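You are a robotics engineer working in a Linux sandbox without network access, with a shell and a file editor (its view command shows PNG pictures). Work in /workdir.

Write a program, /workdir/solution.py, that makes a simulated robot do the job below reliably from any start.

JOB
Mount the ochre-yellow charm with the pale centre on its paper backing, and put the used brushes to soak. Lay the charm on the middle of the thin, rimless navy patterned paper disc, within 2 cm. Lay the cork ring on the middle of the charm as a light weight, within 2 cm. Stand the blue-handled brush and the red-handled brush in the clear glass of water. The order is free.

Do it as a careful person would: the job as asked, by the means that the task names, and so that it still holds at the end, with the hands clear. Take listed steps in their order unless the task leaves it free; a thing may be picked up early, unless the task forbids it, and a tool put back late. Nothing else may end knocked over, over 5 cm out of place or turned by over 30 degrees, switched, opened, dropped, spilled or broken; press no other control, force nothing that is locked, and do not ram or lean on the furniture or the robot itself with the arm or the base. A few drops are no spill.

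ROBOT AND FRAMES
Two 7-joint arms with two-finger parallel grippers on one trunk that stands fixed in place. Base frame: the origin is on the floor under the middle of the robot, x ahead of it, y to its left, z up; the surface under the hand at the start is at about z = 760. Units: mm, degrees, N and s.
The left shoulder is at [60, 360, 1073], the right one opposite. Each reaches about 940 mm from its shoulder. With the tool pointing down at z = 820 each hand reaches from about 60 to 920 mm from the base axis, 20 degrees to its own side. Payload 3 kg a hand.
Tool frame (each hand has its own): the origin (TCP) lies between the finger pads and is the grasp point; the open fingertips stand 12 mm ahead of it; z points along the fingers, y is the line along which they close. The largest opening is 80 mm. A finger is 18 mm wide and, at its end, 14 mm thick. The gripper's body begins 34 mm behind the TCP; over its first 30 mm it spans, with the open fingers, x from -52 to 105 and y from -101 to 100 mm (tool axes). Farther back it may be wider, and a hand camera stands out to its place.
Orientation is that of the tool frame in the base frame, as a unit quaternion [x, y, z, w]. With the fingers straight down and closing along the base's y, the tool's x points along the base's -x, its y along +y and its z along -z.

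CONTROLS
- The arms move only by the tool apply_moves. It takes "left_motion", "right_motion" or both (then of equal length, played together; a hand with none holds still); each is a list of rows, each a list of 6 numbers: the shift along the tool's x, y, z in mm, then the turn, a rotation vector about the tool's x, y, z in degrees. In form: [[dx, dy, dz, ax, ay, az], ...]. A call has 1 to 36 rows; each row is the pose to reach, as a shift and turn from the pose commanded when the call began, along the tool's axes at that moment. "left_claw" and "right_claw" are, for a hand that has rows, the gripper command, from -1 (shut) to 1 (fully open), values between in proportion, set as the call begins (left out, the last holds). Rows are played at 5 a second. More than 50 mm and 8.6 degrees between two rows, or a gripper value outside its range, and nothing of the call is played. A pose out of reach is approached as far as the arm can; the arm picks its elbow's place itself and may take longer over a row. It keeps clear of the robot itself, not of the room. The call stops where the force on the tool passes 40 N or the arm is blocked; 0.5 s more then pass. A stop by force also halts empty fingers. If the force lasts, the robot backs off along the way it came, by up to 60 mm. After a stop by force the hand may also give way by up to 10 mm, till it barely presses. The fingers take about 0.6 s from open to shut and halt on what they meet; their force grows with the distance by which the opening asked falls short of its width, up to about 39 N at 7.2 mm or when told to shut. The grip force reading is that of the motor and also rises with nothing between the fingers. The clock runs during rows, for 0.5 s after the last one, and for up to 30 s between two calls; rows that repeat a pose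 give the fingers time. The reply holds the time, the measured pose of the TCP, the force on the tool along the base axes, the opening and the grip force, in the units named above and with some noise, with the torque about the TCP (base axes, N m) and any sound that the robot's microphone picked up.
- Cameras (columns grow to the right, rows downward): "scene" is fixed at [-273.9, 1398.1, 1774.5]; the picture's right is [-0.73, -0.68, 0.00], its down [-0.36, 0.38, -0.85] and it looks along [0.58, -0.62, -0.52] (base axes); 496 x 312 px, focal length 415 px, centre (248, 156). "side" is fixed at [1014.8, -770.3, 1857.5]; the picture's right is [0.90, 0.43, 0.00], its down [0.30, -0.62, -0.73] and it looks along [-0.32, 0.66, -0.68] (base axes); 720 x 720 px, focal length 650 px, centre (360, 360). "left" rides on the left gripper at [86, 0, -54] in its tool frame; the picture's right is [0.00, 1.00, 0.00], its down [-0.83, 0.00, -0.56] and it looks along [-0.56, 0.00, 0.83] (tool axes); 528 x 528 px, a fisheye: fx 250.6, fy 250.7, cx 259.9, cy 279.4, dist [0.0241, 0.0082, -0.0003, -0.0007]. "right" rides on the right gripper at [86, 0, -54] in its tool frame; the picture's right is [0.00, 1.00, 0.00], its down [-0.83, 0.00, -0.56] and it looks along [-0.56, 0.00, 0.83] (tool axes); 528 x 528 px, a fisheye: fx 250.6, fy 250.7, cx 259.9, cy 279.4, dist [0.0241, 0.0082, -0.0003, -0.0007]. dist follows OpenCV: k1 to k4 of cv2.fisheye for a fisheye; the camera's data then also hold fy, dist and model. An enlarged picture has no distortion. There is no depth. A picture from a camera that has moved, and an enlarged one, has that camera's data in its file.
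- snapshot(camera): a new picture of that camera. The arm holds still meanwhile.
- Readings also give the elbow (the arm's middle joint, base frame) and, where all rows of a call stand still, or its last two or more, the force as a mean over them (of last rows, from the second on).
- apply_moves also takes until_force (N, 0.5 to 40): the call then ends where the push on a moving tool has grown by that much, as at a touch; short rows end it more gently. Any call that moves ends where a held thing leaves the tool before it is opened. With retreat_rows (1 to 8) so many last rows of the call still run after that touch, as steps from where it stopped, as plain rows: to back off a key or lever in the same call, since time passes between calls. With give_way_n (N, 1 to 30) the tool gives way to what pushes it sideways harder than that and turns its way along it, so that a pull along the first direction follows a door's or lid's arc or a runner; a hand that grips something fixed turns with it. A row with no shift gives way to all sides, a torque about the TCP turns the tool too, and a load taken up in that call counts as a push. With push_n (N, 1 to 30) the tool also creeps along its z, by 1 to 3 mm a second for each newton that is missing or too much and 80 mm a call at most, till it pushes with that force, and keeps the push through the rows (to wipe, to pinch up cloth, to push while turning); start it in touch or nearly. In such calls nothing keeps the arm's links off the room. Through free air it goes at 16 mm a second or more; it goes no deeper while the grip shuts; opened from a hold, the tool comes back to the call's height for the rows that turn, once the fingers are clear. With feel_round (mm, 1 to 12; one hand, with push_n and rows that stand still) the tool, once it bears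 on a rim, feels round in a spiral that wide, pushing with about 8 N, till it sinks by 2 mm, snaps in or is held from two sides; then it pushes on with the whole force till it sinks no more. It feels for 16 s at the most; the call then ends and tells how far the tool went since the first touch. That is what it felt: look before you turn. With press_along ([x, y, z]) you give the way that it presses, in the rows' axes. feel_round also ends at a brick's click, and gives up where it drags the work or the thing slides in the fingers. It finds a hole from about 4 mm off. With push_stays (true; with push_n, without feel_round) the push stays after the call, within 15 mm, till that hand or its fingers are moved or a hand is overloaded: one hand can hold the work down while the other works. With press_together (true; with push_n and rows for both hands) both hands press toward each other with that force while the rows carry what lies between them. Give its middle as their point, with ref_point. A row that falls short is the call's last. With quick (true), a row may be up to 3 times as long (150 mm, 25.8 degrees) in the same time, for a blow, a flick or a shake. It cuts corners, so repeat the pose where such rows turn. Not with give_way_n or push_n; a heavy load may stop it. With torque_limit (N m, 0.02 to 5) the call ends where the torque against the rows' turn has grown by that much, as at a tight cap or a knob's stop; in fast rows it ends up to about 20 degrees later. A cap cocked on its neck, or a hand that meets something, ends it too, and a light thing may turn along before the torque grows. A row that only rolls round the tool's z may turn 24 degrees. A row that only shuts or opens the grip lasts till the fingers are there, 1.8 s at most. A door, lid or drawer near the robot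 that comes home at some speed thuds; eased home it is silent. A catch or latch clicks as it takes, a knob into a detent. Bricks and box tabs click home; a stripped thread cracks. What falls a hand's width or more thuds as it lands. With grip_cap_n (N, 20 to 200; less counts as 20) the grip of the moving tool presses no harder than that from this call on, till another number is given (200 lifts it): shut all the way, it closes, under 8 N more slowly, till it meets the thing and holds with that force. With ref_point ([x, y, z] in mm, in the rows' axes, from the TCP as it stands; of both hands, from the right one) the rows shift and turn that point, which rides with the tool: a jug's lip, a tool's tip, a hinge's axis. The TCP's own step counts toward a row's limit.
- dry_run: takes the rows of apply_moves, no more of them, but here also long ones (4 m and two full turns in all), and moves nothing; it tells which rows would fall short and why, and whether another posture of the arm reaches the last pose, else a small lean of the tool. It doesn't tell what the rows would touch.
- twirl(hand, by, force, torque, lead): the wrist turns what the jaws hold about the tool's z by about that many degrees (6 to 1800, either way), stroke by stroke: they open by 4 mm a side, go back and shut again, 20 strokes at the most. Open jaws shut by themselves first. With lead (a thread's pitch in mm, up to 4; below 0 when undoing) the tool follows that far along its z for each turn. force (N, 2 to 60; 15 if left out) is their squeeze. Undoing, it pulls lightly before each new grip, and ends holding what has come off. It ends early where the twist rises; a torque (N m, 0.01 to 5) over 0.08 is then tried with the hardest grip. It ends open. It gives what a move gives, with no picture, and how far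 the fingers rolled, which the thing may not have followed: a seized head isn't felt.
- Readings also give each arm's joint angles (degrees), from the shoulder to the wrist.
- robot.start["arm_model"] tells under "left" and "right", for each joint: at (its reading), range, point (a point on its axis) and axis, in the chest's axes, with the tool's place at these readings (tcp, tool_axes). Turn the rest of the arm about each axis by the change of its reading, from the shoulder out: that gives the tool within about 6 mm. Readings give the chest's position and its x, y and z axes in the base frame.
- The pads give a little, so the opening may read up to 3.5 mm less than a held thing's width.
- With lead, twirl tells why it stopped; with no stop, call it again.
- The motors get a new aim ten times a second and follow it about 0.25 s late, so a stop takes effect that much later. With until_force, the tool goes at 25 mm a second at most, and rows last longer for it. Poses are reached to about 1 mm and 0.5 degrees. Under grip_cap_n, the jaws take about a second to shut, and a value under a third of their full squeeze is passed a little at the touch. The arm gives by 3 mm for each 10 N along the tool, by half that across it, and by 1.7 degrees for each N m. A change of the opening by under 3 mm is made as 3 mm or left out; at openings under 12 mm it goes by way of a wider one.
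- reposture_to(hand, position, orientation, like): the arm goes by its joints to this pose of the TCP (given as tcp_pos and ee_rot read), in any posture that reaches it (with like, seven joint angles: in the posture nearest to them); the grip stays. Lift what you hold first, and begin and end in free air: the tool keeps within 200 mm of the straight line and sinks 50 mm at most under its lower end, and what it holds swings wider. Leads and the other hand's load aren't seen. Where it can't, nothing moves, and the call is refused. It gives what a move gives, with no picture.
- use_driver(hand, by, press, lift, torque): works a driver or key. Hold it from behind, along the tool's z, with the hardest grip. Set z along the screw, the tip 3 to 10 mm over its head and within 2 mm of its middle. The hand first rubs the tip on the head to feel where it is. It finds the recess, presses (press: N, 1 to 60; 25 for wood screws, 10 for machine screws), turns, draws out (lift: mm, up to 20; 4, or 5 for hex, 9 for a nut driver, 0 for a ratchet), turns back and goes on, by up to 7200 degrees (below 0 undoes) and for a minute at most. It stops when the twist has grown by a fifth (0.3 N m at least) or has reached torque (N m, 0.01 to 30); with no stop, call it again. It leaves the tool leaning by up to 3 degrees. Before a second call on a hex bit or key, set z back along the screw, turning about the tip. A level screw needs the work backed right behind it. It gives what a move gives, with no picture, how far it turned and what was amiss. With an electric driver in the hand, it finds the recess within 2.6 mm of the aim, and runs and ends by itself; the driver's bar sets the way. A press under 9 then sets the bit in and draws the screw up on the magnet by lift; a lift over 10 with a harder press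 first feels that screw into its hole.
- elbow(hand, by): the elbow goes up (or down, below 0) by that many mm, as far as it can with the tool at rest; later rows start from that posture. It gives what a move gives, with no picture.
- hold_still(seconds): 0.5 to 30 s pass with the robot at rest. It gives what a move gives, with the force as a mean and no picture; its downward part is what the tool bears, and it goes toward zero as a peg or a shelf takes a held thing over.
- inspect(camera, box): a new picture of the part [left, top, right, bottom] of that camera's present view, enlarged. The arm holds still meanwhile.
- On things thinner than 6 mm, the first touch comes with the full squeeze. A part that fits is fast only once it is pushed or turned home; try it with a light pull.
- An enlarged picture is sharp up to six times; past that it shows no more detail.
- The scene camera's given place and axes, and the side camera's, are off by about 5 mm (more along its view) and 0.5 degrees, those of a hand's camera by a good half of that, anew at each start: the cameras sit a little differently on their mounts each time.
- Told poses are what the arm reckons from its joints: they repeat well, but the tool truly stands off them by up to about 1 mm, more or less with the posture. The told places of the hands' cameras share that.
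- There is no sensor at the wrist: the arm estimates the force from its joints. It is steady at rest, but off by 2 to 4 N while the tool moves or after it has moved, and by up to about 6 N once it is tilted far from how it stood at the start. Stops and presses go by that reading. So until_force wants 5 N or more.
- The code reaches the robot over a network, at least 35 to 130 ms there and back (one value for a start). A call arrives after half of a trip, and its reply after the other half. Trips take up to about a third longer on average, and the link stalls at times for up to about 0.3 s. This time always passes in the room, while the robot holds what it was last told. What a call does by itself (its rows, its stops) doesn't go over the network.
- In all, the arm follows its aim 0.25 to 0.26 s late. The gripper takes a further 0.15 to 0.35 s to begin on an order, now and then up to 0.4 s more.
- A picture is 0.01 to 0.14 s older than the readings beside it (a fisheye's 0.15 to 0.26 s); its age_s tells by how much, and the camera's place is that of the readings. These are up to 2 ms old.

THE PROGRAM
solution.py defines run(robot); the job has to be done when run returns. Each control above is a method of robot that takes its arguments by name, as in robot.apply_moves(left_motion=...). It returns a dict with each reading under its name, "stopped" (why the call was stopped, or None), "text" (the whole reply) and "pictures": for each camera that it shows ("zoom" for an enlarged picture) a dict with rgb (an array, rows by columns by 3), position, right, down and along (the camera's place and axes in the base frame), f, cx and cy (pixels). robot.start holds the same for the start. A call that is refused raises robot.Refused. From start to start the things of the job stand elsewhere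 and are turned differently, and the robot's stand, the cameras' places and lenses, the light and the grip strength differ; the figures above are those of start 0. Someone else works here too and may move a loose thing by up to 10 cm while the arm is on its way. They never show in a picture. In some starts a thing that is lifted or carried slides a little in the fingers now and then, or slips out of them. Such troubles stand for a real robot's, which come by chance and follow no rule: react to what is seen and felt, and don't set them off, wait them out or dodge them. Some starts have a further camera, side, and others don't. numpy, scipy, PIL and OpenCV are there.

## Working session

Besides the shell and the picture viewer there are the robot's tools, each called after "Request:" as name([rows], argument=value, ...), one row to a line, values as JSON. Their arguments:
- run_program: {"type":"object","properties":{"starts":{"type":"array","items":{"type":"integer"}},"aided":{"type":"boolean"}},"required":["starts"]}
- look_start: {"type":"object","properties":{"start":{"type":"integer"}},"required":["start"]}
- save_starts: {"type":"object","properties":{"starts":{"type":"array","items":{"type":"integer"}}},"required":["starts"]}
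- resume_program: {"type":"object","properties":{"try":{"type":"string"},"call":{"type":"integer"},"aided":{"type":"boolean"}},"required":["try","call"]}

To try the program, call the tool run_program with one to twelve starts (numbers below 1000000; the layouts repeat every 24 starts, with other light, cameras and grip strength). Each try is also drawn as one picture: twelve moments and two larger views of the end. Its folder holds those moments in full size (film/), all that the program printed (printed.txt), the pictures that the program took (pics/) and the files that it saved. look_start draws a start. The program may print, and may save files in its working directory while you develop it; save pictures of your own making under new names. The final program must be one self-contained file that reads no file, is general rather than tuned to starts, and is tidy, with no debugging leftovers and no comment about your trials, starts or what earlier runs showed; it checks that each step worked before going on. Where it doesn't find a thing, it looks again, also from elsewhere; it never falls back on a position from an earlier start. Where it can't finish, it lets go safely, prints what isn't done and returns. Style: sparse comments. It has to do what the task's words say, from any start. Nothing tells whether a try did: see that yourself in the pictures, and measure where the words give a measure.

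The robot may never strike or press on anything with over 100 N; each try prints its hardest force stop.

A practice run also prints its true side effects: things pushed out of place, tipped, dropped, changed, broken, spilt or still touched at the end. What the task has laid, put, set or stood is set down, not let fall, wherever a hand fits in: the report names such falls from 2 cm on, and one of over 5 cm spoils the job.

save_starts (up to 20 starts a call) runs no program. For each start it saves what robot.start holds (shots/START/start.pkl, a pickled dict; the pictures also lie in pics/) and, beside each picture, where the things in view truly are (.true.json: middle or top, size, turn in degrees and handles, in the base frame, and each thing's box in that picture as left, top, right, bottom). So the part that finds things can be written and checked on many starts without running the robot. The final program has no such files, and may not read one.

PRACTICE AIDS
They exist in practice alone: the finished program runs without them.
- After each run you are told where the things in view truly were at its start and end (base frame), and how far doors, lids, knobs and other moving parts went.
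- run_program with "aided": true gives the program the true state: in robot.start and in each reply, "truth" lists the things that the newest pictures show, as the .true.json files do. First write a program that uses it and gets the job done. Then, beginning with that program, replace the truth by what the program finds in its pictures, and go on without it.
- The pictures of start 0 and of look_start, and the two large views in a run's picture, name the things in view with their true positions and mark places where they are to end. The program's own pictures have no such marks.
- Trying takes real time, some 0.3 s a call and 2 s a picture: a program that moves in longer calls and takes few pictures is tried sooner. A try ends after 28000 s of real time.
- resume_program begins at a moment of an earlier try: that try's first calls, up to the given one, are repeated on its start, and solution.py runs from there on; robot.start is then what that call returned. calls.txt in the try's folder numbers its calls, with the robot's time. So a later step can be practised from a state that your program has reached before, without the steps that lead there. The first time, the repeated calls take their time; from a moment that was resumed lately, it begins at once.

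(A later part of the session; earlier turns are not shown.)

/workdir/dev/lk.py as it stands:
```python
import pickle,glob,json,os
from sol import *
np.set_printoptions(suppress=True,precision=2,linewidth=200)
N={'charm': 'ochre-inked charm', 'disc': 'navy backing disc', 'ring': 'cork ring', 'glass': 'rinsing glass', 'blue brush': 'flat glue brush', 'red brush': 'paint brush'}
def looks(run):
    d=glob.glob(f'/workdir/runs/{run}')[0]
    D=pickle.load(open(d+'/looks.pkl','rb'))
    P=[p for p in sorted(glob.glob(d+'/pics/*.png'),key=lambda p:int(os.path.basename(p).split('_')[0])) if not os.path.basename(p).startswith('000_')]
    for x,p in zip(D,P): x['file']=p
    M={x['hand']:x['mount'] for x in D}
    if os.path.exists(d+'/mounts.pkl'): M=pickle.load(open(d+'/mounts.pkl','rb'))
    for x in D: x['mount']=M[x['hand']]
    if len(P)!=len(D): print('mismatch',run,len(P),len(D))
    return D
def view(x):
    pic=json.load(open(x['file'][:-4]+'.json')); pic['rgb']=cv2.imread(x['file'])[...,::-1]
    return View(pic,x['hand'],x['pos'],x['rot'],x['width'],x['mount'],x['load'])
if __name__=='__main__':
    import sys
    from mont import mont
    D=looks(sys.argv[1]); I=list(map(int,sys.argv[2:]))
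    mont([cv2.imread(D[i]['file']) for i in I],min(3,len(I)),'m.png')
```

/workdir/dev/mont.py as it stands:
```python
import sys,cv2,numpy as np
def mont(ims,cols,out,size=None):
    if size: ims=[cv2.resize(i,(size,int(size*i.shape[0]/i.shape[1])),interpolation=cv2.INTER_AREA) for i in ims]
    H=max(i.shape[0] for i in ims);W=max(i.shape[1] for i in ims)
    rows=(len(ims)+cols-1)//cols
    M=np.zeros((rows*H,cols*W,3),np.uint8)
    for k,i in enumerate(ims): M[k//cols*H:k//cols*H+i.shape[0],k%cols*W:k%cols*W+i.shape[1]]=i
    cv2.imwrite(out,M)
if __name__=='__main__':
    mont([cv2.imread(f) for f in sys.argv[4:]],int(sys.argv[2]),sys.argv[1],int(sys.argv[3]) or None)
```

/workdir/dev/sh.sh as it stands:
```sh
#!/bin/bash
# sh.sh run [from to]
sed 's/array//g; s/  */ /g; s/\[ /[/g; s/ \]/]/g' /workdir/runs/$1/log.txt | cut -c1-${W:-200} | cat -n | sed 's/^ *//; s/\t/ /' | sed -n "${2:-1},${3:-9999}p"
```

Request:
run_program(starts=[3,10,12,13,16,17,18,19,20,21,23], aided=true)

```text
start 3: the program ran to its end; ended at 446 s after 220 calls; force stops 0; side effects: none; picture: runs/012_start3/film.png
truly, at the start (base frame, mm): ochre-inked charm middle [823.0, 66.0, 764.0], turned 27.0 degrees; navy backing disc middle [761.0, 4.0, 761.0], turned -89.0 degrees; cork ring middle [533.0, 256.0, 766.0], turned -114.0 degrees; flat glue brush middle [672.0, -293.0, 764.0], turned 37.0 degrees; water glass top [598.0, -132.0, 766.0], turned 73.0 degrees; charm stand middle [1027.0, 824.0, 849.0], turned -175.0 degrees; paint brush middle [583.0, -27.0, 764.0], turned 8.0 degrees; rinsing glass middle [598.0, -132.0, 803.0], turned 73.0 degrees; lid middle [825.0, -205.0, 830.0], turned -90.0 degrees; felt-faced presser middle [780.0, -285.0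, 792.0], turned -90.0 degrees; decoupage glue jar middle [825.0, -205.0, 796.0], turned -90.0 degrees; finished flower charm middle [793.0, 171.0, 764.0], turned -62.0 degrees; punch lever middle [773.0, 435.0, 870.0], turned to -18.0 degrees (shut -18.0, open 8.0); rose pendant middle [819.0, -370.0, 761.0], turned -82.0 degrees; punch ram middle [780.0, 435.0, 834.0], slid to -17.6 (shut -18.0, open 8.0); ink-stained scrap paper middle [753.0, 15.0, 760.0], its own corners [[680.0, 98.0, 760.0], [679.0, -68.0, 763.0], [825.0, -69.0, 760.0], [826.0, 97.0, 763.0]], 100% lying open
truly, at the end (base frame, mm): ochre-inked charm middle [761.0, 13.0, 764.0], turned 7.0 degrees; navy backing disc middle [761.0, 4.0, 761.0], turned -89.0 degrees; cork ring middle [762.0, 5.0, 775.0], turned 166.0 degrees; flat glue brush middle [595.0, -107.0, 841.0], turned -90.0 degrees; water glass top [598.0, -132.0, 766.0], turned 73.0 degrees; charm stand middle [1027.0, 824.0, 849.0], turned -175.0 degrees; paint brush middle [589.0, -156.0, 842.0], turned 55.0 degrees; heat tool switch middle [730.0, -505.0, 814.0], slid to 0.0 (shut 0.0, open 10.0); purple patterned card middle [695.0, 545.0, 760.0], turned -87.0 degrees; craft heat tool middle [730.0, -481.0, 786.0], turned -90.0 degrees; punch lever middle [773.0, 435.0, 870.0], turned to -18.0 degrees (shut -18.0, open 8.0)
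truly, parts that move: punch lever turns from -18 (shut) to 8 (open) degrees: -18 at the start, -18 to -18 on the way, -18 at the end; punch ram slides from -18 (shut) to 8 (open) mm: -17.6 at the start, -17.6 to -17.6 on the way, -17.6 at the end; punch drawer slides from 0 (shut) to 135 (open) mm: 0 at the start, 0 to 0 on the way, 0 at the end; heat tool switch slides from 0 (shut) to 10 (open) mm: 0 at the start, 0 to 0 on the way, 0 at the end; keys drawer slides from 0 (shut) to 88 (open) mm: 0 at the start, 0 to 0 on the way, 0 at the end; buttons drawer slides from 0 (shut) to 88 (open) mm: 0 at the start, 0 to 0 on the way, 0 at the end
All done.

start 10: the program ran to its end; ended at 494 s after 251 calls; force stops 0; side effects: none; picture: runs/012_start10/film.png
truly, at the start (base frame, mm): ochre-inked charm middle [751.0, 2.0, 764.0], turned 24.0 degrees; navy backing disc middle [781.0, 75.0, 761.0], turned 22.0 degrees; cork ring middle [613.0, 262.0, 766.0], turned 70.0 degrees; flat glue brush middle [653.0, -80.0, 764.0], turned -179.0 degrees; water glass top [544.0, -421.0, 766.0], turned -78.0 degrees; charm stand middle [1095.0, 851.0, 849.0], turned -90.0 degrees; paint brush middle [484.0, -71.0, 764.0], turned 75.0 degrees; rinsing glass middle [544.0, -421.0, 803.0], turned -78.0 degrees; felt-faced presser middle [780.0, -235.0, 792.0], turned -90.0 degrees; lid middle [825.0, -155.0, 830.0], turned -90.0 degrees; heat tool switch middle [730.0, -455.0, 814.0], slid to 0.0 (shut 0.0, open 10.0); decoupage glue jar middle [825.0, -155.0, 796.0], turned -90.0 degrees; craft heat tool middle [730.0, -431.0, 786.0], turned -90.0 degrees; finished flower charm middle [793.0, 221.0, 764.0], turned -62.0 degrees; ink-stained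 scrap paper middle [753.0, 65.0, 760.0], its own corners [[680.0, 148.0, 760.0], [679.0, -18.0, 763.0], [825.0, -19.0, 760.0], [826.0, 147.0, 763.0]], 100% lying open; rose pendant middle [819.0, -320.0, 761.0], turned -82.0 degrees
truly, at the end (base frame, mm): ochre-inked charm middle [786.0, 81.0, 764.0], turned -15.0 degrees; navy backing disc middle [783.0, 73.0, 761.0], turned 21.0 degrees; cork ring middle [783.0, 71.0, 775.0], turned 24.0 degrees; flat glue brush middle [544.0, -397.0, 841.0], turned -92.0 degrees; water glass top [544.0, -421.0, 766.0], turned -78.0 degrees; charm stand middle [1095.0, 851.0, 849.0], turned -90.0 degrees; paint brush middle [536.0, -396.0, 843.0], turned -95.0 degrees; rinsing glass middle [544.0, -421.0, 803.0], turned -78.0 degrees; heat tool switch middle [730.0, -455.0, 814.0], slid to 0.0 (shut 0.0, open 10.0); punch lever middle [773.0, 485.0, 870.0], turned to -18.0 degrees (shut -18.0, open 8.0); purple patterned card middle [695.0, 595.0, 760.0], turned -87.0 degrees
truly, parts that move: heat tool switch slides from 0 (shut) to 10 (open) mm: 0 at the start, 0 to 0 on the way, 0 at the end; punch lever turns from -18 (shut) to 8 (open) degrees: -18 at the start, -18 to -18 on the way, -18 at the end; punch ram slides from -18 (shut) to 8 (open) mm: -17.6 at the start, -17.6 to -17.6 on the way, -17.6 at the end; punch drawer slides from 0 (shut) to 135 (open) mm: 0 at the start, 0 to 0 on the way, 0 at the end; curing lamp button slides from 0 (shut) to 3 (open) mm: -0 at the start, -0 to -0 on the way, -0 at the end; buttons drawer slides from 0 (shut) to 88 (open) mm: 0 at the start, 0 to 0 on the way, 0 at the end
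lay: the ring slipped out of the fingers
soak: the blue brush slipped out of the fingers
All done.

start 12: the program ran to its end; ended at 1067 s after 513 calls; force stops 0; side effects: none; picture: runs/012_start12/film.png
truly, at the start (base frame, mm): ochre-inked charm middle [653.0, -56.0, 764.0], turned -2.0 degrees; navy backing disc middle [720.0, 23.0, 760.0], turned 102.0 degrees; cork ring middle [463.0, 206.0, 766.0], turned -39.0 degrees; flat glue brush middle [556.0, -199.0, 764.0], turned -63.0 degrees; water glass top [324.0, -225.0, 766.0], turned -121.0 degrees; charm stand middle [1003.0, 779.0, 849.0], turned 73.0 degrees; paint brush middle [341.0, 149.0, 764.0], turned 44.0 degrees; lid middle [725.0, -205.0, 830.0], turned -90.0 degrees; felt-faced presser middle [680.0, -285.0, 792.0], turned -90.0 degrees; decoupage glue jar middle [725.0, -205.0, 796.0], turned -90.0 degrees; rose pendant middle [719.0, -370.0, 761.0], turned -82.0 degrees; punch lever middle [673.0, 435.0, 870.0], turned to -18.0 degrees (shut -18.0, open 8.0); heat tool switch middle [630.0, -505.0, 814.0], slid to 0.0 (shut 0.0, open 10.0); bluebell pendant middle [732.0, -425.0, 761.0], turned -82.0 degrees; craft heat tool middle [630.0, -481.0, 786.0], turned -90.0 degrees; finished flower charm middle [693.0, 171.0, 764.0], turned -62.0 degrees
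truly, at the end (base frame, mm): ochre-inked charm middle [719.0, 33.0, 764.0], turned 0.0 degrees; navy backing disc middle [720.0, 23.0, 761.0], turned 102.0 degrees; cork ring middle [717.0, 25.0, 775.0], turned -39.0 degrees; flat glue brush middle [294.0, -218.0, 842.0], turned -18.0 degrees; water glass top [320.0, -221.0, 766.0], turned -109.0 degrees; charm stand middle [1003.0, 779.0, 849.0], turned 73.0 degrees; paint brush middle [309.0, -246.0, 845.0], turned 52.0 degrees; heat tool switch middle [630.0, -505.0, 814.0], slid to 0.0 (shut 0.0, open 10.0); punch lever middle [673.0, 435.0, 870.0], turned to -18.0 degrees (shut -18.0, open 8.0); purple patterned card middle [595.0, 545.0, 760.0], turned -87.0 degrees; craft heat tool middle [630.0, -481.0, 786.0], turned -90.0 degrees; plywood round middle [610.0, 640.0, 761.0], turned -50.0 degrees; punch ram middle [680.0, 435.0, 834.0], slid to -17.6 (shut -18.0, open 8.0); kraft price tag middle [552.0, 760.0, 760.0], turned -90.0 degrees; punch drawer middle [632.0, 435.0, 770.0], slid to 0.0 (shut 0.0, open 135.0); plywood round middle [670.0, 645.0, 761.0], turned -90.0 degrees
truly, parts that move: punch lever turns from -18 (shut) to 8 (open) degrees: -18 at the start, -18 to -18 on the way, -18 at the end; heat tool switch slides from 0 (shut) to 10 (open) mm: 0 at the start, 0 to 0 on the way, 0 at the end; punch ram slides from -18 (shut) to 8 (open) mm: -17.6 at the start, -17.6 to -17.6 on the way, -17.6 at the end; punch drawer slides from 0 (shut) to 135 (open) mm: 0 at the start, 0 to 0 on the way, 0 at the end; domes drawer slides from 0 (shut) to 88 (open) mm: 0 at the start, 0 to 0 on the way, 0 at the end; keys drawer slides from 0 (shut) to 88 (open) mm: 0 at the start, 0 to 0 on the way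, 0 at the end; buttons drawer slides from 0 (shut) to 88 (open) mm: 0 at the start, 0 to 0 on the way, 0 at the end; backs drawer slides from 0 (shut) to 88 (open) mm: 0 at the start, 0 to 0 on the way, 0 at the end
soak: the blue brush is not to be seen
soak: the blue brush is not to be seen
soak: the blue brush is not to be seen
soak: the blue brush is not to be seen
soak: the blue brush is not to be seen
soak: the blue brush is not to be seen
All done.

start 13: the program ran to its end; ended at 430 s after 211 calls; force stops 0; side effects: none; picture: runs/012_start13/film.png
truly, at the start (base frame, mm): ochre-inked charm middle [760.0, 95.0, 764.0], turned -134.0 degrees; navy backing disc middle [634.0, 221.0, 760.0], turned -108.0 degrees; cork ring middle [465.0, 253.0, 766.0], turned 100.0 degrees; flat glue brush middle [583.0, 50.0, 764.0], turned 109.0 degrees; water glass top [521.0, -298.0, 766.0], turned 161.0 degrees; charm stand middle [1010.0, 948.0, 849.0], turned -87.0 degrees; paint brush middle [356.0, 119.0, 764.0], turned -105.0 degrees; lid middle [775.0, -55.0, 830.0], turned -90.0 degrees; felt-faced presser middle [730.0, -135.0, 792.0], turned -90.0 degrees; rinsing glass middle [521.0, -298.0, 803.0], turned 161.0 degrees; decoupage glue jar middle [775.0, -55.0, 796.0], turned -90.0 degrees; heat tool switch middle [680.0, -355.0, 814.0], slid to 0.0 (shut 0.0, open 10.0); rose pendant middle [769.0, -220.0, 761.0], turned -82.0 degrees; craft heat tool middle [680.0, -331.0, 786.0], turned -90.0 degrees; ink-stained scrap paper middle [703.0, 165.0, 760.0], its own corners [[630.0, 248.0, 760.0], [629.0, 82.0, 763.0], [775.0, 81.0, 760.0], [776.0, 247.0, 763.0]], 100% lying open; finished flower charm middle [743.0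, 321.0, 764.0], turned -62.0 degrees
truly, at the end (base frame, mm): ochre-inked charm middle [641.0, 214.0, 764.0], turned -134.0 degrees; navy backing disc middle [633.0, 221.0, 760.0], turned -108.0 degrees; cork ring middle [635.0, 221.0, 775.0], turned 100.0 degrees; flat glue brush middle [503.0, -280.0, 841.0], turned -43.0 degrees; water glass top [521.0, -298.0, 766.0], turned 161.0 degrees; charm stand middle [1010.0, 948.0, 849.0], turned -87.0 degrees; paint brush middle [498.0, -286.0, 843.0], turned -48.0 degrees; punch lever middle [723.0, 585.0, 870.0], turned to -18.0 degrees (shut -18.0, open 8.0); rinsing glass middle [521.0, -298.0, 803.0], turned 161.0 degrees; punch ram middle [730.0, 585.0, 834.0], slid to -17.6 (shut -18.0, open 8.0); punch drawer middle [682.0, 585.0, 770.0], slid to 0.0 (shut 0.0, open 135.0); purple patterned card middle [645.0, 695.0, 760.0], turned -87.0 degrees; heat tool switch middle [680.0, -355.0, 814.0], slid to 0.0 (shut 0.0, open 10.0)
truly, parts that move: heat tool switch slides from 0 (shut) to 10 (open) mm: 0 at the start, 0 to 0 on the way, 0 at the end; punch lever turns from -18 (shut) to 8 (open) degrees: -18 at the start, -18 to -18 on the way, -18 at the end; punch ram slides from -18 (shut) to 8 (open) mm: -17.6 at the start, -17.6 to -17.6 on the way, -17.6 at the end; punch drawer slides from 0 (shut) to 135 (open) mm: 0 at the start, 0 to 0 on the way, 0 at the end; buttons drawer slides from 0 (shut) to 88 (open) mm: 0 at the start, 0 to 0 on the way, 0 at the end; spare drawer slides from 0 (shut) to 88 (open) mm: 0 at the start, 0 to 0 on the way, 0 at the end; curing lamp button slides from 0 (shut) to 3 (open) mm: -0 at the start, -0 to -0 on the way, -0 at the end
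soak: the red brush slipped out of the fingers
All done.

start 16: the program ran to its end; ended at 1531 s after 770 calls; force stops 0; side effects: none; picture: runs/012_start16/film.png
truly, at the start (base frame, mm): ochre-inked charm middle [774.0, 106.0, 764.0], turned 138.0 degrees; navy backing disc middle [648.0, 36.0, 761.0], turned -83.0 degrees; cork ring middle [385.0, 146.0, 766.0], turned -18.0 degrees; flat glue brush middle [622.0, -106.0, 764.0], turned -67.0 degrees; water glass top [425.0, -371.0, 766.0], turned -53.0 degrees; charm stand middle [978.0, 858.0, 849.0], turned -175.0 degrees; paint brush middle [454.0, -81.0, 764.0], turned -13.0 degrees; rinsing glass middle [425.0, -371.0, 803.0], turned -53.0 degrees; heat tool switch middle [680.0, -455.0, 814.0], slid to 0.0 (shut 0.0, open 10.0); finished flower charm middle [743.0, 221.0, 764.0], turned -62.0 degrees; ink-stained scrap paper middle [703.0, 65.0, 760.0], its own corners [[630.0, 148.0, 760.0], [629.0, -18.0, 763.0], [775.0, -18.0, 760.0], [776.0, 147.0, 763.0]], 100% lying open; craft heat tool middle [680.0, -431.0, 786.0], turned -90.0 degrees; felt-faced presser middle [730.0, -235.0, 792.0], turned -90.0 degrees; punch lever middle [723.0, 485.0, 870.0], turned to -18.0 degrees (shut -18.0, open 8.0); lid middle [775.0, -155.0, 830.0], turned -90.0 degrees; rose pendant middle [769.0, -320.0, 761.0], turned -82.0 degrees
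truly, at the end (base frame, mm): ochre-inked charm middle [642.0, 29.0, 765.0], turned 130.0 degrees; navy backing disc middle [648.0, 35.0, 760.0], turned -83.0 degrees; cork ring middle [649.0, 36.0, 775.0], turned -11.0 degrees; flat glue brush middle [414.0, -348.0, 843.0], turned -56.0 degrees; water glass top [425.0, -372.0, 766.0], turned -53.0 degrees; charm stand middle [978.0, 858.0, 849.0], turned -175.0 degrees; paint brush middle [400.0, -384.0, 846.0], turned 3.0 degrees; rinsing glass middle [425.0, -372.0, 803.0], turned -53.0 degrees; punch lever middle [723.0, 485.0, 870.0], turned to -18.0 degrees (shut -18.0, open 8.0); heat tool switch middle [680.0, -455.0, 814.0], slid to 0.0 (shut 0.0, open 10.0); purple patterned card middle [645.0, 595.0, 760.0], turned -87.0 degrees; punch ram middle [730.0, 485.0, 834.0], slid to -17.6 (shut -18.0, open 8.0); craft heat tool middle [680.0, -431.0, 786.0], turned -90.0 degrees; punch drawer middle [682.0, 485.0, 770.0], slid to 0.0 (shut 0.0, open 135.0); plywood round middle [660.0, 690.0, 761.0], turned -50.0 degrees
truly, parts that move: heat tool switch slides from 0 (shut) to 10 (open) mm: 0 at the start, 0 to 0 on the way, 0 at the end; punch lever turns from -18 (shut) to 8 (open) degrees: -18 at the start, -18 to -18 on the way, -18 at the end; punch ram slides from -18 (shut) to 8 (open) mm: -17.6 at the start, -17.6 to -17.6 on the way, -17.6 at the end; punch drawer slides from 0 (shut) to 135 (open) mm: 0 at the start, 0 to 0 on the way, 0 at the end; keys drawer slides from 0 (shut) to 88 (open) mm: 0 at the start, 0 to 0 on the way, 0 at the end; buttons drawer slides from 0 (shut) to 88 (open) mm: 0 at the start, 0 to 0 on the way, 0 at the end; curing lamp button slides from 0 (shut) to 3 (open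) mm: -0 at the start, -0 to -0 on the way, -0 at the end
lay: the ring slipped out of the fingers
soak: the blue brush is not to be seen
soak: the blue brush is not to be seen
soak: the blue brush is not to be seen
soak: the blue brush is not to be seen
soak: the blue brush is not to be seen
soak: the blue brush is not to be seen
soak: the red brush is not to be seen
soak: the red brush is not to be seen
soak: the red brush is not to be seen
soak: the red brush is not to be seen
soak: the red brush is not to be seen
soak: the red brush is not to be seen
Not done: red brush

start 17: the program ran to its end; ended at 495 s after 236 calls; force stops 0; side effects: none; picture: runs/012_start17/film.png
truly, at the start (base frame, mm): ochre-inked charm middle [684.0, 215.0, 764.0], turned -71.0 degrees; navy backing disc middle [738.0, 164.0, 761.0], turned -99.0 degrees; cork ring middle [511.0, 282.0, 766.0], turned 103.0 degrees; flat glue brush middle [605.0, -31.0, 764.0], turned 98.0 degrees; water glass top [521.0, -343.0, 766.0], turned 14.0 degrees; charm stand middle [1088.0, 954.0, 849.0], turned 89.0 degrees; paint brush middle [464.0, 142.0, 764.0], turned 118.0 degrees; lid middle [775.0, -55.0, 830.0], turned -90.0 degrees; felt-faced presser middle [730.0, -135.0, 792.0], turned -90.0 degrees; decoupage glue jar middle [775.0, -55.0, 796.0], turned -90.0 degrees; rose pendant middle [769.0, -219.0, 761.0], turned -82.0 degrees; heat tool switch middle [680.0, -355.0, 814.0], slid to 0.0 (shut 0.0, open 10.0); bluebell pendant middle [782.0, -274.0, 761.0], turned -82.0 degrees; craft heat tool middle [680.0, -330.0, 786.0], turned -90.0 degrees; rinsing glass middle [521.0, -343.0, 803.0], turned 14.0 degrees; ink-stained scrap paper middle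 [703.0, 165.0, 760.0], its own corners [[630.0, 248.0, 760.0], [629.0, 82.0, 763.0], [775.0, 82.0, 760.0], [776.0, 248.0, 763.0]], 100% lying open
truly, at the end (base frame, mm): ochre-inked charm middle [747.0, 167.0, 764.0], turned -71.0 degrees; navy backing disc middle [738.0, 164.0, 761.0], turned -99.0 degrees; cork ring middle [739.0, 165.0, 775.0], turned 132.0 degrees; flat glue brush middle [510.0, -321.0, 841.0], turned -62.0 degrees; water glass top [521.0, -343.0, 766.0], turned 14.0 degrees; charm stand middle [1088.0, 954.0, 849.0], turned 89.0 degrees; paint brush middle [502.0, -325.0, 843.0], turned -63.0 degrees; rinsing glass middle [521.0, -343.0, 803.0], turned 14.0 degrees; punch lever middle [723.0, 585.0, 870.0], turned to -18.0 degrees (shut -18.0, open 8.0); punch ram middle [730.0, 585.0, 834.0], slid to -17.6 (shut -18.0, open 8.0); punch drawer middle [682.0, 585.0, 770.0], slid to 0.0 (shut 0.0, open 135.0); purple patterned card middle [645.0, 695.0, 760.0], turned -87.0 degrees; heat tool switch middle [680.0, -355.0, 814.0], slid to 0.0 (shut 0.0, open 10.0); circle punch middle [710.0, 585.0, 810.0], turned -90.0 degrees
truly, parts that move: heat tool switch slides from 0 (shut) to 10 (open) mm: 0 at the start, 0 to 0 on the way, 0 at the end; punch lever turns from -18 (shut) to 8 (open) degrees: -18 at the start, -18 to -18 on the way, -18 at the end; punch ram slides from -18 (shut) to 8 (open) mm: -17.6 at the start, -17.6 to -17.6 on the way, -17.6 at the end; punch drawer slides from 0 (shut) to 135 (open) mm: 0 at the start, 0 to 0 on the way, 0 at the end; buttons drawer slides from 0 (shut) to 88 (open) mm: 0 at the start, 0 to 0 on the way, 0 at the end; spare drawer slides from 0 (shut) to 88 (open) mm: 0 at the start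, 0 to 0 on the way, 0 at the end; curing lamp button slides from 0 (shut) to 3 (open) mm: -0 at the start, -0 to -0 on the way, -0 at the end
soak: the blue brush slipped out of the fingers
soak: the blue brush slipped out of the fingers
All done.

start 18: the program ran to its end; ended at 1424 s after 753 calls; force stops 0; side effects: none; picture: runs/012_start18/film.png
truly, at the start (base frame, mm): ochre-inked charm middle [589.0, 166.0, 764.0], turned -103.0 degrees; navy backing disc middle [580.0, 57.0, 761.0], turned -21.0 degrees; cork ring middle [452.0, 164.0, 766.0], turned -179.0 degrees; flat glue brush middle [648.0, -65.0, 764.0], turned -94.0 degrees; water glass top [325.0, -98.0, 766.0], turned -109.0 degrees; charm stand middle [947.0, 892.0, 849.0], turned 91.0 degrees; paint brush middle [502.0, -164.0, 764.0], turned 108.0 degrees; ink-stained scrap paper middle [653.0, 115.0, 760.0], its own corners [[580.0, 198.0, 760.0], [579.0, 32.0, 763.0], [725.0, 32.0, 760.0], [726.0, 197.0, 763.0]], 100% lying open; finished flower charm middle [693.0, 271.0, 764.0], turned -62.0 degrees; rinsing glass middle [325.0, -98.0, 803.0], turned -109.0 degrees; red backing disc middle [838.0, 140.0, 764.0], turned -70.0 degrees; sepia-inked charm middle [859.0, 202.0, 768.0], turned -99.0 degrees; felt-faced presser middle [680.0, -185.0, 792.0], turned -90.0 degrees; lid middle [725.0, -105.0, 830.0], turned -90.0 degrees; violet-inked charm middle [861.0, 260.0, 768.0], turned -78.0 degrees; wooden work tray middle [857.0, 160.0, 767.0], turned -89.0 degrees
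truly, at the end (base frame, mm): ochre-inked charm middle [588.0, 54.0, 764.0], turned -102.0 degrees; navy backing disc middle [581.0, 56.0, 760.0], turned -21.0 degrees; cork ring middle [582.0, 55.0, 775.0], turned -178.0 degrees; flat glue brush middle [304.0, -110.0, 841.0], turned 30.0 degrees; water glass top [325.0, -98.0, 766.0], turned -109.0 degrees; charm stand middle [947.0, 892.0, 849.0], turned 91.0 degrees; paint brush middle [444.0, -268.0, 764.0], turned -120.0 degrees; punch lever middle [673.0, 535.0, 870.0], turned to -18.0 degrees (shut -18.0, open 8.0); punch ram middle [680.0, 535.0, 834.0], slid to -17.6 (shut -18.0, open 8.0); purple patterned card middle [595.0, 645.0, 760.0], turned -87.0 degrees; heat tool switch middle [630.0, -405.0, 814.0], slid to 0.0 (shut 0.0, open 10.0); punch drawer middle [632.0, 535.0, 770.0], slid to 0.0 (shut 0.0, open 135.0); craft heat tool middle [630.0, -381.0, 786.0], turned -90.0 degrees; circle punch middle [660.0, 535.0, 810.0], turned -90.0 degrees; plywood round middle [610.0, 740.0, 761.0], turned -50.0 degrees; brown patterned card middle [695.0, 645.0, 760.0], turned -94.0 degrees
truly, parts that move: punch lever turns from -18 (shut) to 8 (open) degrees: -18 at the start, -18 to -18 on the way, -18 at the end; punch ram slides from -18 (shut) to 8 (open) mm: -17.6 at the start, -17.6 to -17.6 on the way, -17.6 at the end; punch drawer slides from 0 (shut) to 135 (open) mm: 0 at the start, 0 to 0 on the way, 0 at the end; heat tool switch slides from 0 (shut) to 10 (open) mm: 0 at the start, 0 to 0 on the way, 0 at the end; rounds drawer slides from 0 (shut) to 88 (open) mm: 0 at the start, 0 to 0 on the way, 0 at the end; domes drawer slides from 0 (shut) to 88 (open) mm: 0 at the start, 0 to 0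 on the way, 0 at the end; buttons drawer slides from 0 (shut) to 88 (open) mm: 0 at the start, 0 to 0 on the way, 0 at the end; keys drawer slides from 0 (shut) to 88 (open) mm: 0 at the start, 0 to 0 on the way, 0 at the end
soak: the blue brush is not to be seen
soak: the blue brush is not to be seen
soak: the blue brush is not to be seen
soak: the blue brush is not to be seen
soak: the blue brush is not to be seen
soak: the blue brush is not to be seen
soak: the red brush slipped out of the fingers
soak: the red brush could not be lined up with the glass
soak: the red brush could not be lined up with the glass
soak: the red brush slipped out of the fingers
soak: the red brush could not be lined up with the glass
soak: the red brush could not be lined up with the glass
Not done: blue brush, red brush

start 19: the program ran to its end; ended at 478 s after 236 calls; force stops 0; side effects: none; picture: runs/012_start19/film.png
truly, at the start (base frame, mm): ochre-inked charm middle [582.0, 64.0, 764.0], turned -74.0 degrees; navy backing disc middle [693.0, -43.0, 761.0], turned -37.0 degrees; cork ring middle [366.0, 323.0, 766.0], turned -174.0 degrees; flat glue brush middle [550.0, -326.0, 764.0], turned 94.0 degrees; water glass top [410.0, -201.0, 766.0], turned 36.0 degrees; charm stand middle [1004.0, 808.0, 849.0], turned -39.0 degrees; paint brush middle [420.0, -45.0, 764.0], turned -38.0 degrees; finished flower charm middle [693.0, 171.0, 764.0], turned -62.0 degrees; rinsing glass middle [410.0, -201.0, 803.0], turned 36.0 degrees; ink-stained scrap paper middle [653.0, 15.0, 760.0], its own corners [[580.0, 98.0, 760.0], [579.0, -68.0, 763.0], [725.0, -68.0, 760.0], [726.0, 97.0, 763.0]], 100% lying open; punch lever middle [673.0, 435.0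, 870.0], turned to -18.0 degrees (shut -18.0, open 8.0); punch ram middle [680.0, 435.0, 834.0], slid to -17.6 (shut -18.0, open 8.0); lid middle [725.0, -205.0, 830.0], turned -90.0 degrees; felt-faced presser middle [680.0, -285.0, 792.0], turned -90.0 degrees; punch drawer middle [632.0, 435.0, 770.0], slid to 0.0 (shut 0.0, open 135.0); circle punch middle [660.0, 435.0, 810.0], turned -90.0 degrees
truly, at the end (base frame, mm): ochre-inked charm middle [700.0, -38.0, 764.0], turned -64.0 degrees; navy backing disc middle [693.0, -43.0, 761.0], turned -37.0 degrees; cork ring middle [691.0, -39.0, 775.0], turned -175.0 degrees; flat glue brush middle [397.0, -223.0, 841.0], turned 58.0 degrees; water glass top [410.0, -201.0, 766.0], turned 36.0 degrees; charm stand middle [1004.0, 808.0, 849.0], turned -39.0 degrees; paint brush middle [404.0, -227.0, 844.0], turned 55.0 degrees; heat tool switch middle [630.0, -505.0, 814.0], slid to 0.0 (shut 0.0, open 10.0); punch lever middle [673.0, 435.0, 870.0], turned to -18.0 degrees (shut -18.0, open 8.0); purple patterned card middle [595.0, 545.0, 760.0], turned -87.0 degrees; craft heat tool middle [630.0, -481.0, 786.0], turned -90.0 degrees; plywood round middle [610.0, 640.0, 761.0], turned -50.0 degrees; punch ram middle [680.0, 435.0, 834.0], slid to -17.6 (shut -18.0, open 8.0); kraft price tag middle [552.0, 760.0, 760.0], turned -90.0 degrees; punch drawer middle [632.0, 435.0, 770.0], slid to 0.0 (shut 0.0, open 135.0); plywood round middle [670.0, 645.0, 761.0], turned -90.0 degrees
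truly, parts that move: punch lever turns from -18 (shut) to 8 (open) degrees: -18 at the start, -18 to -18 on the way, -18 at the end; punch ram slides from -18 (shut) to 8 (open) mm: -17.6 at the start, -17.6 to -17.6 on the way, -17.6 at the end; punch drawer slides from 0 (shut) to 135 (open) mm: 0 at the start, 0 to 0 on the way, 0 at the end; heat tool switch slides from 0 (shut) to 10 (open) mm: 0 at the start, 0 to 0 on the way, 0 at the end; domes drawer slides from 0 (shut) to 88 (open) mm: 0 at the start, 0 to 0 on the way, 0 at the end; keys drawer slides from 0 (shut) to 88 (open) mm: 0 at the start, 0 to 0 on the way, 0 at the end; buttons drawer slides from 0 (shut) to 88 (open) mm: 0 at the start, 0 to 0 on the way, 0 at the end; backs drawer slides from 0 (shut) to 88 (open) mm: 0 at the start, 0 to 0 on the way, 0 at the end
soak: the blue brush slipped out of the fingers
All done.

start 20: the program ran to its end; ended at 522 s after 263 calls; force stops 0; side effects: none; picture: runs/012_start20/film.png
truly, at the start (base frame, mm): ochre-inked charm middle [757.0, 128.0, 764.0], turned 26.0 degrees; navy backing disc middle [868.0, 188.0, 761.0], turned 70.0 degrees; cork ring middle [552.0, 515.0, 766.0], turned -30.0 degrees; flat glue brush middle [679.0, -80.0, 764.0], turned 82.0 degrees; water glass top [573.0, -320.0, 766.0], turned -171.0 degrees; charm stand middle [1132.0, 835.0, 849.0], turned -178.0 degrees; paint brush middle [542.0, -15.0, 764.0], turned -154.0 degrees; rinsing glass middle [573.0, -320.0, 803.0], turned -171.0 degrees; finished flower charm middle [843.0, 271.0, 764.0], turned -62.0 degrees; heat tool switch middle [780.0, -405.0, 814.0], slid to 0.0 (shut 0.0, open 10.0); ink-stained scrap paper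 middle [803.0, 115.0, 760.0], its own corners [[730.0, 198.0, 760.0], [729.0, 32.0, 763.0], [875.0, 31.0, 760.0], [876.0, 197.0, 763.0]], 100% lying open; punch lever middle [823.0, 535.0, 870.0], turned to -18.0 degrees (shut -18.0, open 8.0); craft heat tool middle [780.0, -381.0, 786.0], turned -90.0 degrees; felt-faced presser middle [830.0, -185.0, 792.0], turned -90.0 degrees; punch ram middle [830.0, 535.0, 834.0], slid to -17.6 (shut -18.0, open 8.0); punch drawer middle [782.0, 535.0, 770.0], slid to 0.0 (shut 0.0, open 135.0)
truly, at the end (base frame, mm): ochre-inked charm middle [860.0, 190.0, 765.0], turned 76.0 degrees; navy backing disc middle [867.0, 188.0, 760.0], turned 69.0 degrees; cork ring middle [871.0, 186.0, 775.0], turned -137.0 degrees; flat glue brush middle [575.0, -295.0, 841.0], turned -90.0 degrees; water glass top [573.0, -320.0, 766.0], turned -171.0 degrees; charm stand middle [1132.0, 835.0, 849.0], turned -178.0 degrees; paint brush middle [566.0, -295.0, 842.0], turned -92.0 degrees; rinsing glass middle [573.0, -320.0, 803.0], turned -171.0 degrees
truly, parts that move: heat tool switch slides from 0 (shut) to 10 (open) mm: 0 at the start, 0 to 0 on the way, 0 at the end; punch lever turns from -18 (shut) to 8 (open) degrees: -18 at the start, -18 to -18 on the way, -18 at the end; punch ram slides from -18 (shut) to 8 (open) mm: -17.6 at the start, -17.6 to -17.6 on the way, -17.6 at the end; punch drawer slides from 0 (shut) to 135 (open) mm: 0 at the start, 0 to 0 on the way, 0 at the end; tags drawer slides from 0 (shut) to 88 (open) mm: 0 at the start, 0 to 0 on the way, 0 at the end
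lay: the ring slipped out of the fingers
lay: the ring slipped out of the fingers
soak: the blue brush slipped out of the fingers
All done.

start 21: the program ran to its end; ended at 411 s after 197 calls; force stops 0; side effects: none; picture: runs/012_start21/film.png
truly, at the start (base frame, mm): ochre-inked charm middle [769.0, -43.0, 764.0], turned -40.0 degrees; navy backing disc middle [682.0, 19.0, 761.0], turned 136.0 degrees; cork ring middle [606.0, 395.0, 766.0], turned -166.0 degrees; flat glue brush middle [662.0, -181.0, 764.0], turned -7.0 degrees; water glass top [429.0, -386.0, 766.0], turned -151.0 degrees; charm stand middle [1082.0, 785.0, 849.0], turned 109.0 degrees; paint brush middle [485.0, -104.0, 764.0], turned -162.0 degrees; rinsing glass middle [429.0, -386.0, 803.0], turned -151.0 degrees; finished flower charm middle [793.0, 171.0, 764.0], turned -62.0 degrees; punch lever middle [773.0, 435.0, 870.0], turned to -18.0 degrees (shut -18.0, open 8.0); punch ram middle [780.0, 435.0, 834.0], slid to -17.6 (shut -18.0, open 8.0); ink-stained scrap paper middle [753.0, 15.0, 760.0], its own corners [[680.0, 98.0, 760.0], [679.0, -68.0, 763.0], [825.0, -69.0, 760.0], [826.0, 97.0, 763.0]], 100% lying open; punch drawer middle [732.0, 435.0, 770.0], slid to 0.0 (shut 0.0, open 135.0); circle punch middle [760.0, 435.0, 810.0], turned -90.0 degrees; felt-faced presser middle [780.0, -285.0, 792.0], turned -90.0 degrees; heat tool switch middle [730.0, -505.0, 814.0], slid to 0.0 (shut 0.0, open 10.0)
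truly, at the end (base frame, mm): ochre-inked charm middle [687.0, 27.0, 764.0], turned -41.0 degrees; navy backing disc middle [681.0, 20.0, 760.0], turned 135.0 degrees; cork ring middle [680.0, 22.0, 775.0], turned -156.0 degrees; flat glue brush middle [404.0, -381.0, 842.0], turned -16.0 degrees; water glass top [429.0, -386.0, 766.0], turned -151.0 degrees; charm stand middle [1082.0, 785.0, 849.0], turned 109.0 degrees; paint brush middle [407.0, -373.0, 843.0], turned -13.0 degrees; rinsing glass middle [429.0, -386.0, 803.0], turned -151.0 degrees; purple patterned card middle [695.0, 545.0, 760.0], turned -87.0 degrees; punch lever middle [773.0, 435.0, 870.0], turned to -18.0 degrees (shut -18.0, open 8.0); craft heat tool middle [730.0, -481.0, 786.0], turned -90.0 degrees
truly, parts that move: punch lever turns from -18 (shut) to 8 (open) degrees: -18 at the start, -18 to -18 on the way, -18 at the end; punch ram slides from -18 (shut) to 8 (open) mm: -17.6 at the start, -17.6 to -17.6 on the way, -17.6 at the end; punch drawer slides from 0 (shut) to 135 (open) mm: 0 at the start, 0 to 0 on the way, 0 at the end; heat tool switch slides from 0 (shut) to 10 (open) mm: 0 at the start, 0 to 0 on the way, 0 at the end; buttons drawer slides from 0 (shut) to 88 (open) mm: 0 at the start, 0 to 0 on the way, 0 at the end
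All done.

start 23: the program ran to its end; ended at 931 s after 466 calls; force stops 0; side effects: none; picture: runs/012_start23/film.png
truly, at the start (base frame, mm): ochre-inked charm middle [726.0, 63.0, 764.0], turned -6.0 degrees; navy backing disc middle [685.0, -58.0, 761.0], turned -142.0 degrees; cork ring middle [323.0, 230.0, 766.0], turned 44.0 degrees; flat glue brush middle [601.0, -214.0, 764.0], turned 71.0 degrees; water glass top [401.0, -314.0, 766.0], turned 167.0 degrees; charm stand middle [995.0, 832.0, 849.0], turned 4.0 degrees; paint brush middle [467.0, 10.0, 764.0], turned -101.0 degrees; felt-faced presser middle [680.0, -285.0, 792.0], turned -90.0 degrees; rinsing glass middle [401.0, -314.0, 803.0], turned 167.0 degrees; heat tool switch middle [630.0, -505.0, 814.0], slid to 0.0 (shut 0.0, open 10.0); lid middle [725.0, -205.0, 830.0], turned -90.0 degrees; craft heat tool middle [630.0, -480.0, 786.0], turned -90.0 degrees; finished flower charm middle [693.0, 171.0, 764.0], turned -62.0 degrees; rose pendant middle [719.0, -369.0, 761.0], turned -82.0 degrees; decoupage glue jar middle [725.0, -205.0, 796.0], turned -90.0 degrees; punch lever middle [673.0, 435.0, 870.0], turned to -18.0 degrees (shut -18.0, open 8.0)
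truly, at the end (base frame, mm): ochre-inked charm middle [687.0, -50.0, 764.0], turned -5.0 degrees; navy backing disc middle [685.0, -59.0, 760.0], turned -142.0 degrees; cork ring middle [686.0, -58.0, 775.0], turned 44.0 degrees; flat glue brush middle [376.0, -308.0, 841.0], turned -19.0 degrees; water glass top [401.0, -314.0, 766.0], turned 167.0 degrees; charm stand middle [995.0, 832.0, 849.0], turned 4.0 degrees; paint brush middle [379.0, -315.0, 851.0], turned -8.0 degrees; heat tool switch middle [630.0, -505.0, 814.0], slid to 0.0 (shut 0.0, open 10.0); punch lever middle [673.0, 435.0, 870.0], turned to -18.0 degrees (shut -18.0, open 8.0); purple patterned card middle [595.0, 545.0, 760.0], turned -87.0 degrees; rinsing glass middle [401.0, -314.0, 803.0], turned 167.0 degrees; craft heat tool middle [630.0, -480.0, 786.0], turned -90.0 degrees; plywood round middle [610.0, 640.0, 761.0], turned -50.0 degrees; punch ram middle [680.0, 435.0, 834.0], slid to -17.6 (shut -18.0, open 8.0); kraft price tag middle [552.0, 760.0, 760.0], turned -90.0 degrees; punch drawer middle [632.0, 435.0, 770.0], slid to 0.0 (shut 0.0, open 135.0)
truly, parts that move: heat tool switch slides from 0 (shut) to 10 (open) mm: 0 at the start, 0 to 0 on the way, 0 at the end; punch lever turns from -18 (shut) to 8 (open) degrees: -18 at the start, -18 to -18 on the way, -18 at the end; punch ram slides from -18 (shut) to 8 (open) mm: -17.6 at the start, -17.6 to -17.6 on the way, -17.6 at the end; punch drawer slides from 0 (shut) to 135 (open) mm: 0 at the start, 0 to 0 on the way, 0 at the end; domes drawer slides from 0 (shut) to 88 (open) mm: 0 at the start, 0 to 0 on the way, 0 at the end; keys drawer slides from 0 (shut) to 88 (open) mm: 0 at the start, 0 to 0 on the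 way, 0 at the end; buttons drawer slides from 0 (shut) to 88 (open) mm: 0 at the start, 0 to 0 on the way, 0 at the end; backs drawer slides from 0 (shut) to 88 (open) mm: 0 at the start, 0 to 0 on the way, 0 at the end
soak: the blue brush is not to be seen
soak: the blue brush is not to be seen
soak: the blue brush is not to be seen
soak: the blue brush is not to be seen
soak: the blue brush is not to be seen
soak: the blue brush is not to be seen
Not done: blue brush
```

```bash
cd /workdir/dev && for s in 12 16 18 23; do echo == $s; ./sh.sh 012_start$s | grep -B7 -A6 -m1 'standing' | grep -v ' left \| right ' | cut -c1-130; done; ./sh.sh 012_start18 | grep -B40 -m1 'could not be lined' | grep -v ' left \| right ' | cut -c1-130 | tail -14
```

```text
== 12
115  grip 22 22.4
118  look 25 
120  look 26 
121  spot glass (([323.9, -224.1]), 0, 0.0, 0.67) true [324.0, -225.0, 803.0] yaw -121.0 tilt 0
122 standing {}
127  look 27 
128  spot blue brush None true [300.0, -230.0, 841.0] yaw 15.0 tilt 55
== 16
141  grip 22 21.5
144  look 28 
146  look 29 
147  spot glass (([425. , -369.6]), 0, 0.0, 0.66) true [425.0, -371.0, 803.0] yaw -53.0 tilt 0
148 standing {}
152  look 30 
153  spot blue brush None true [401.0, -364.0, 841.0] yaw -15.0 tilt 55
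== 18
122  grip 22 22.6
125  look 27 
127  look 28 
128  spot glass (([323. , -100.2]), 0, 0.0, 0.7) true [325.0, -98.0, 803.0] yaw -109.0 tilt 0
129 standing {}
133  look 29 
134  spot blue brush None true [304.0, -110.0, 841.0] yaw 30.0 tilt 55
== 23
117  grip 22 22.1
120  look 25 
122  look 26 
123  spot glass (([400.7, -315.5]), 0, 0.0, 0.7) true [401.0, -314.0, 803.0] yaw 167.0 tilt 0
124 standing {}
128  look 27 
129  spot blue brush None true [377.0, -308.0, 841.0] yaw -18.0 tilt 55
419  gauge 54.5 [104.5 -0. 23.6] 7.5 err [2.1 1.8 4.5] -51.5
421  look 124 red brush true [297.0, -47.0, 971.0] yaw 15.0 tilt 90
422  spot glass (([323.3, -102.]), 0, 0.0, 0.78) true [325.0, -98.0, 803.0] yaw -109.0 tilt 0
424  look 125 red brush true [296.0, -108.0, 953.0] yaw 14.0 tilt 90
425  gauge 27.5 [97.4 -0. 50.3] 22.5 err [-0.2 -0.4 2.] -6.9
427  look 126 red brush true [283.0, -56.0, 973.0] yaw 30.0 tilt 90
428  spot glass (([324.1, -101.6]), 0, 0.0, 0.72) true [325.0, -98.0, 803.0] yaw -109.0 tilt 0
430  look 127 red brush true [302.0, -114.0, 953.0] yaw 30.0 tilt 90
431  gauge 47.2 [78.5 -0. 93.6] 46.7 err [-6.6 -4. -7.4] -2.1
434  look 128 red brush true [278.0, -59.0, 984.0] yaw 31.0 tilt 91
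435  spot glass (([326.3, -101.]), 0, 0.0, 0.74) true [325.0, -98.0, 803.0] yaw -109.0 tilt 0
437  look 129 red brush true [304.0, -113.0, 966.0] yaw 30.0 tilt 90
438  gauge 54.8 [100.4 -0. 43.3] 18.5 err [0. -0.6 3.3] -50.6
439 soak: the red brush could not be lined up with the glass
```

```bash
cd /workdir/dev && ./sh.sh 012_start18 | awk '/plan/{p=1} /red brush slipped/{q++} {print}' | sed -n '352,420p' | sed 's/err \[[^]]*\] w/w/; s/ \[[-0-9 ]*\] *\(STOP\)*$//' | grep -v 'look [0-9]* *$' | cut -c1-110; python3 - <<'E'
from lk import *
from mont import mont
ims=[]
for s,I in ((12,(25,26)),(16,(28,29)),(18,(27,28)),(23,(25,26))):
    D=looks(f'012_start{s}'); ims+=[cv2.imread(D[i]['file']) for i in I]
mont(ims,4,'m.png',400)
E
```

```text
352  spot red brush (([488.7, -217.1]), 114, 0.0, 0.93) true [488.0, -214.0, 764.0] yaw 113.0 tilt 90
353  440 right [400. -560. 1080. -20. 20.] w 22.1
354 plan right [500.8 -244.5 774.7 -66.3 20.] [297.5 -115. 886. 210. -48.]
355  442 right [500.8 -244.5 910. -66.3 20.] w 25.9
356  443 right [500.8 -244.5 874.7 -66.3 20.] w 25.9
358  spot red brush (([488.4, -215.1]), 113, 0.0, 0.99) true [488.0, -214.0, 764.0] yaw 113.0 tilt 90
359  446 right [500.5 -242.5 874.7 -66.3 20.] w 25.9
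360  447 right [500.5 -242.5 814.7 -66.3 20.] w 25.9
362  spot red brush (([514. , -282.3]), 114, 0.0, 0.74) true [512.0, -279.0, 764.0] yaw 113.0 tilt 90
363 plan right [511.6 -276.8 774.7 113.5 20.] None
364  451 right [500.3 -242.1 910. -66.6 19.9] w 25.9
365  453 right [511.6 -276.8 910. 113.5 20.] w 25.9
366  454 right [511.6 -276.8 874.7 113.5 20.] w 25.9
368  spot red brush (([511. , -279.4]), 113, 0.0, 1.0) true [512.0, -279.0, 764.0] yaw 113.0 tilt 90
369  457 right [508.6 -273.9 874.7 113.5 20.] w 25.9
370  458 right [508.6 -273.9 814.7 113.5 20.] w 25.9
372  spot red brush (([511.1, -279.]), 113, 0.0, 1.0) true [512.0, -279.0, 764.0] yaw 113.0 tilt 90
373  461 right [508.6 -273.9 780.7 113.5 20.] w 25.9
374  462 right [508.6 -273.9 762.7 113.5 20.] w 25.9
375  touch None -0.4
376  463 right [508.6 -273.9 774.9 113.5 20.] w 25.9
377  grip 0 7.4
378  466 right [508.6 -273.9 809.3 113.5 20.] w 7.4
379  467 right [507.9 -273.4 815. 113.6 20.] w 7.4
380  469 right [500. -200. 835.3 210. -20.] w 7.2
381  470 right [500. -200. 781.3 210. -20.] w 7.2
382  471 right [500. -200. 763.3 210. -20.] w 7.4
383  touch red brush -0.8
384  grip 22 22.3
385  474 right [499.7 -199.4 814.5 209.9 -19.9] w 22.3
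386  475 right [471.9 -274.2 960. 200. 20.] w 22.3
388  spot red brush (([499.6, -199.9]), -150, 0.0, 0.98) true [499.0, -200.0, 764.0] yaw -150.0 tilt 90
389  480 right [400. -560. 1080. -20. 20.] w 22.3
390  reposture_to [-37.5, -14.7, 8.0, 130.7, -1.5, 83.6, -9.9]
391 plan right [515.2 -190.9 774.7 29.9 20.] [297.5 -115. 886. 210. -48.]
392  483 right [515.2 -190.9 910. 29.9 20.] w 26.4
393  484 right [515.2 -190.9 874.7 29.9 20.] w 26.4
395  spot red brush (([499.9, -198.9]), -150, 0.0, 0.99) true [499.0, -200.0, 764.0] yaw -150.0 tilt 90
396  487 right [515.6 -189.9 814.7 29.9 20.] w 26.4
398  spot red brush (([499.5, -199.]), -150, 0.0, 0.99) true [499.0, -200.0, 764.0] yaw -150.0 tilt 90
399  490 right [515.6 -189.9 780.7 29.9 20.] w 26.4
400  491 right [515.6 -189.9 762.7 29.9 20.] w 26.4
401  touch None 0.1
402  492 right [515.6 -189.9 775.4 29.9 20.] w 26.4
403  grip 0 6.2
404  495 right [515.6 -189.9 809.8 29.9 20.] w 6.2
405  look 119 red brush true [499.0, -199.0, 800.0] yaw -150.0 tilt 90
406  gauge 4.7 [98.3 0. 41.2] 17.5 err [2. 1.2 1.3] -87.5
407  498 right [515.4 -189.6 845. 30. 20.] w 6.2
408  500 right [273.3 -59.6 990.1 210. -12.] w 6.2
409  look 120 red brush true [283.0, -54.0, 970.0] yaw 30.0 tilt 90
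410  spot glass (([324., -102.]), 0, 0.0, 0.72) true [325.0, -98.0, 803.0] yaw -109.0 tilt 0
411  503 right [303.3 -111.6 975.1 210. -50.5] w 6.2
412  look 121 red brush true [300.0, -113.0, 953.0] yaw 30.0 tilt 90
413  gauge 35.9 [85.5 -0. 74.7] 37.0 err [-2.8 -2.4 -1.5] -2.2
414  506 right [270.8 -63.4 996.1 210. -12.] w 6.2
415  look 122 red brush true [280.0, -58.0, 977.0] yaw 30.0 tilt 91
416  spot glass (([324.5, -101.]), 0, 0.0, 0.75) true [325.0, -98.0, 803.0] yaw -109.0 tilt 0
417  509 right [300.8 -115.4 981.1 210. -31.] w 6.2
418  look 123 red brush true [305.0, -113.0, 959.0] yaw 30.0 tilt 90
419  gauge 54.5 [104.5 -0. 23.6] 7.5 err [2.1 1.8 4.5] -51.5
420  512 right [286.9 -48.9 990.6 195. -12.] w 6.2
```

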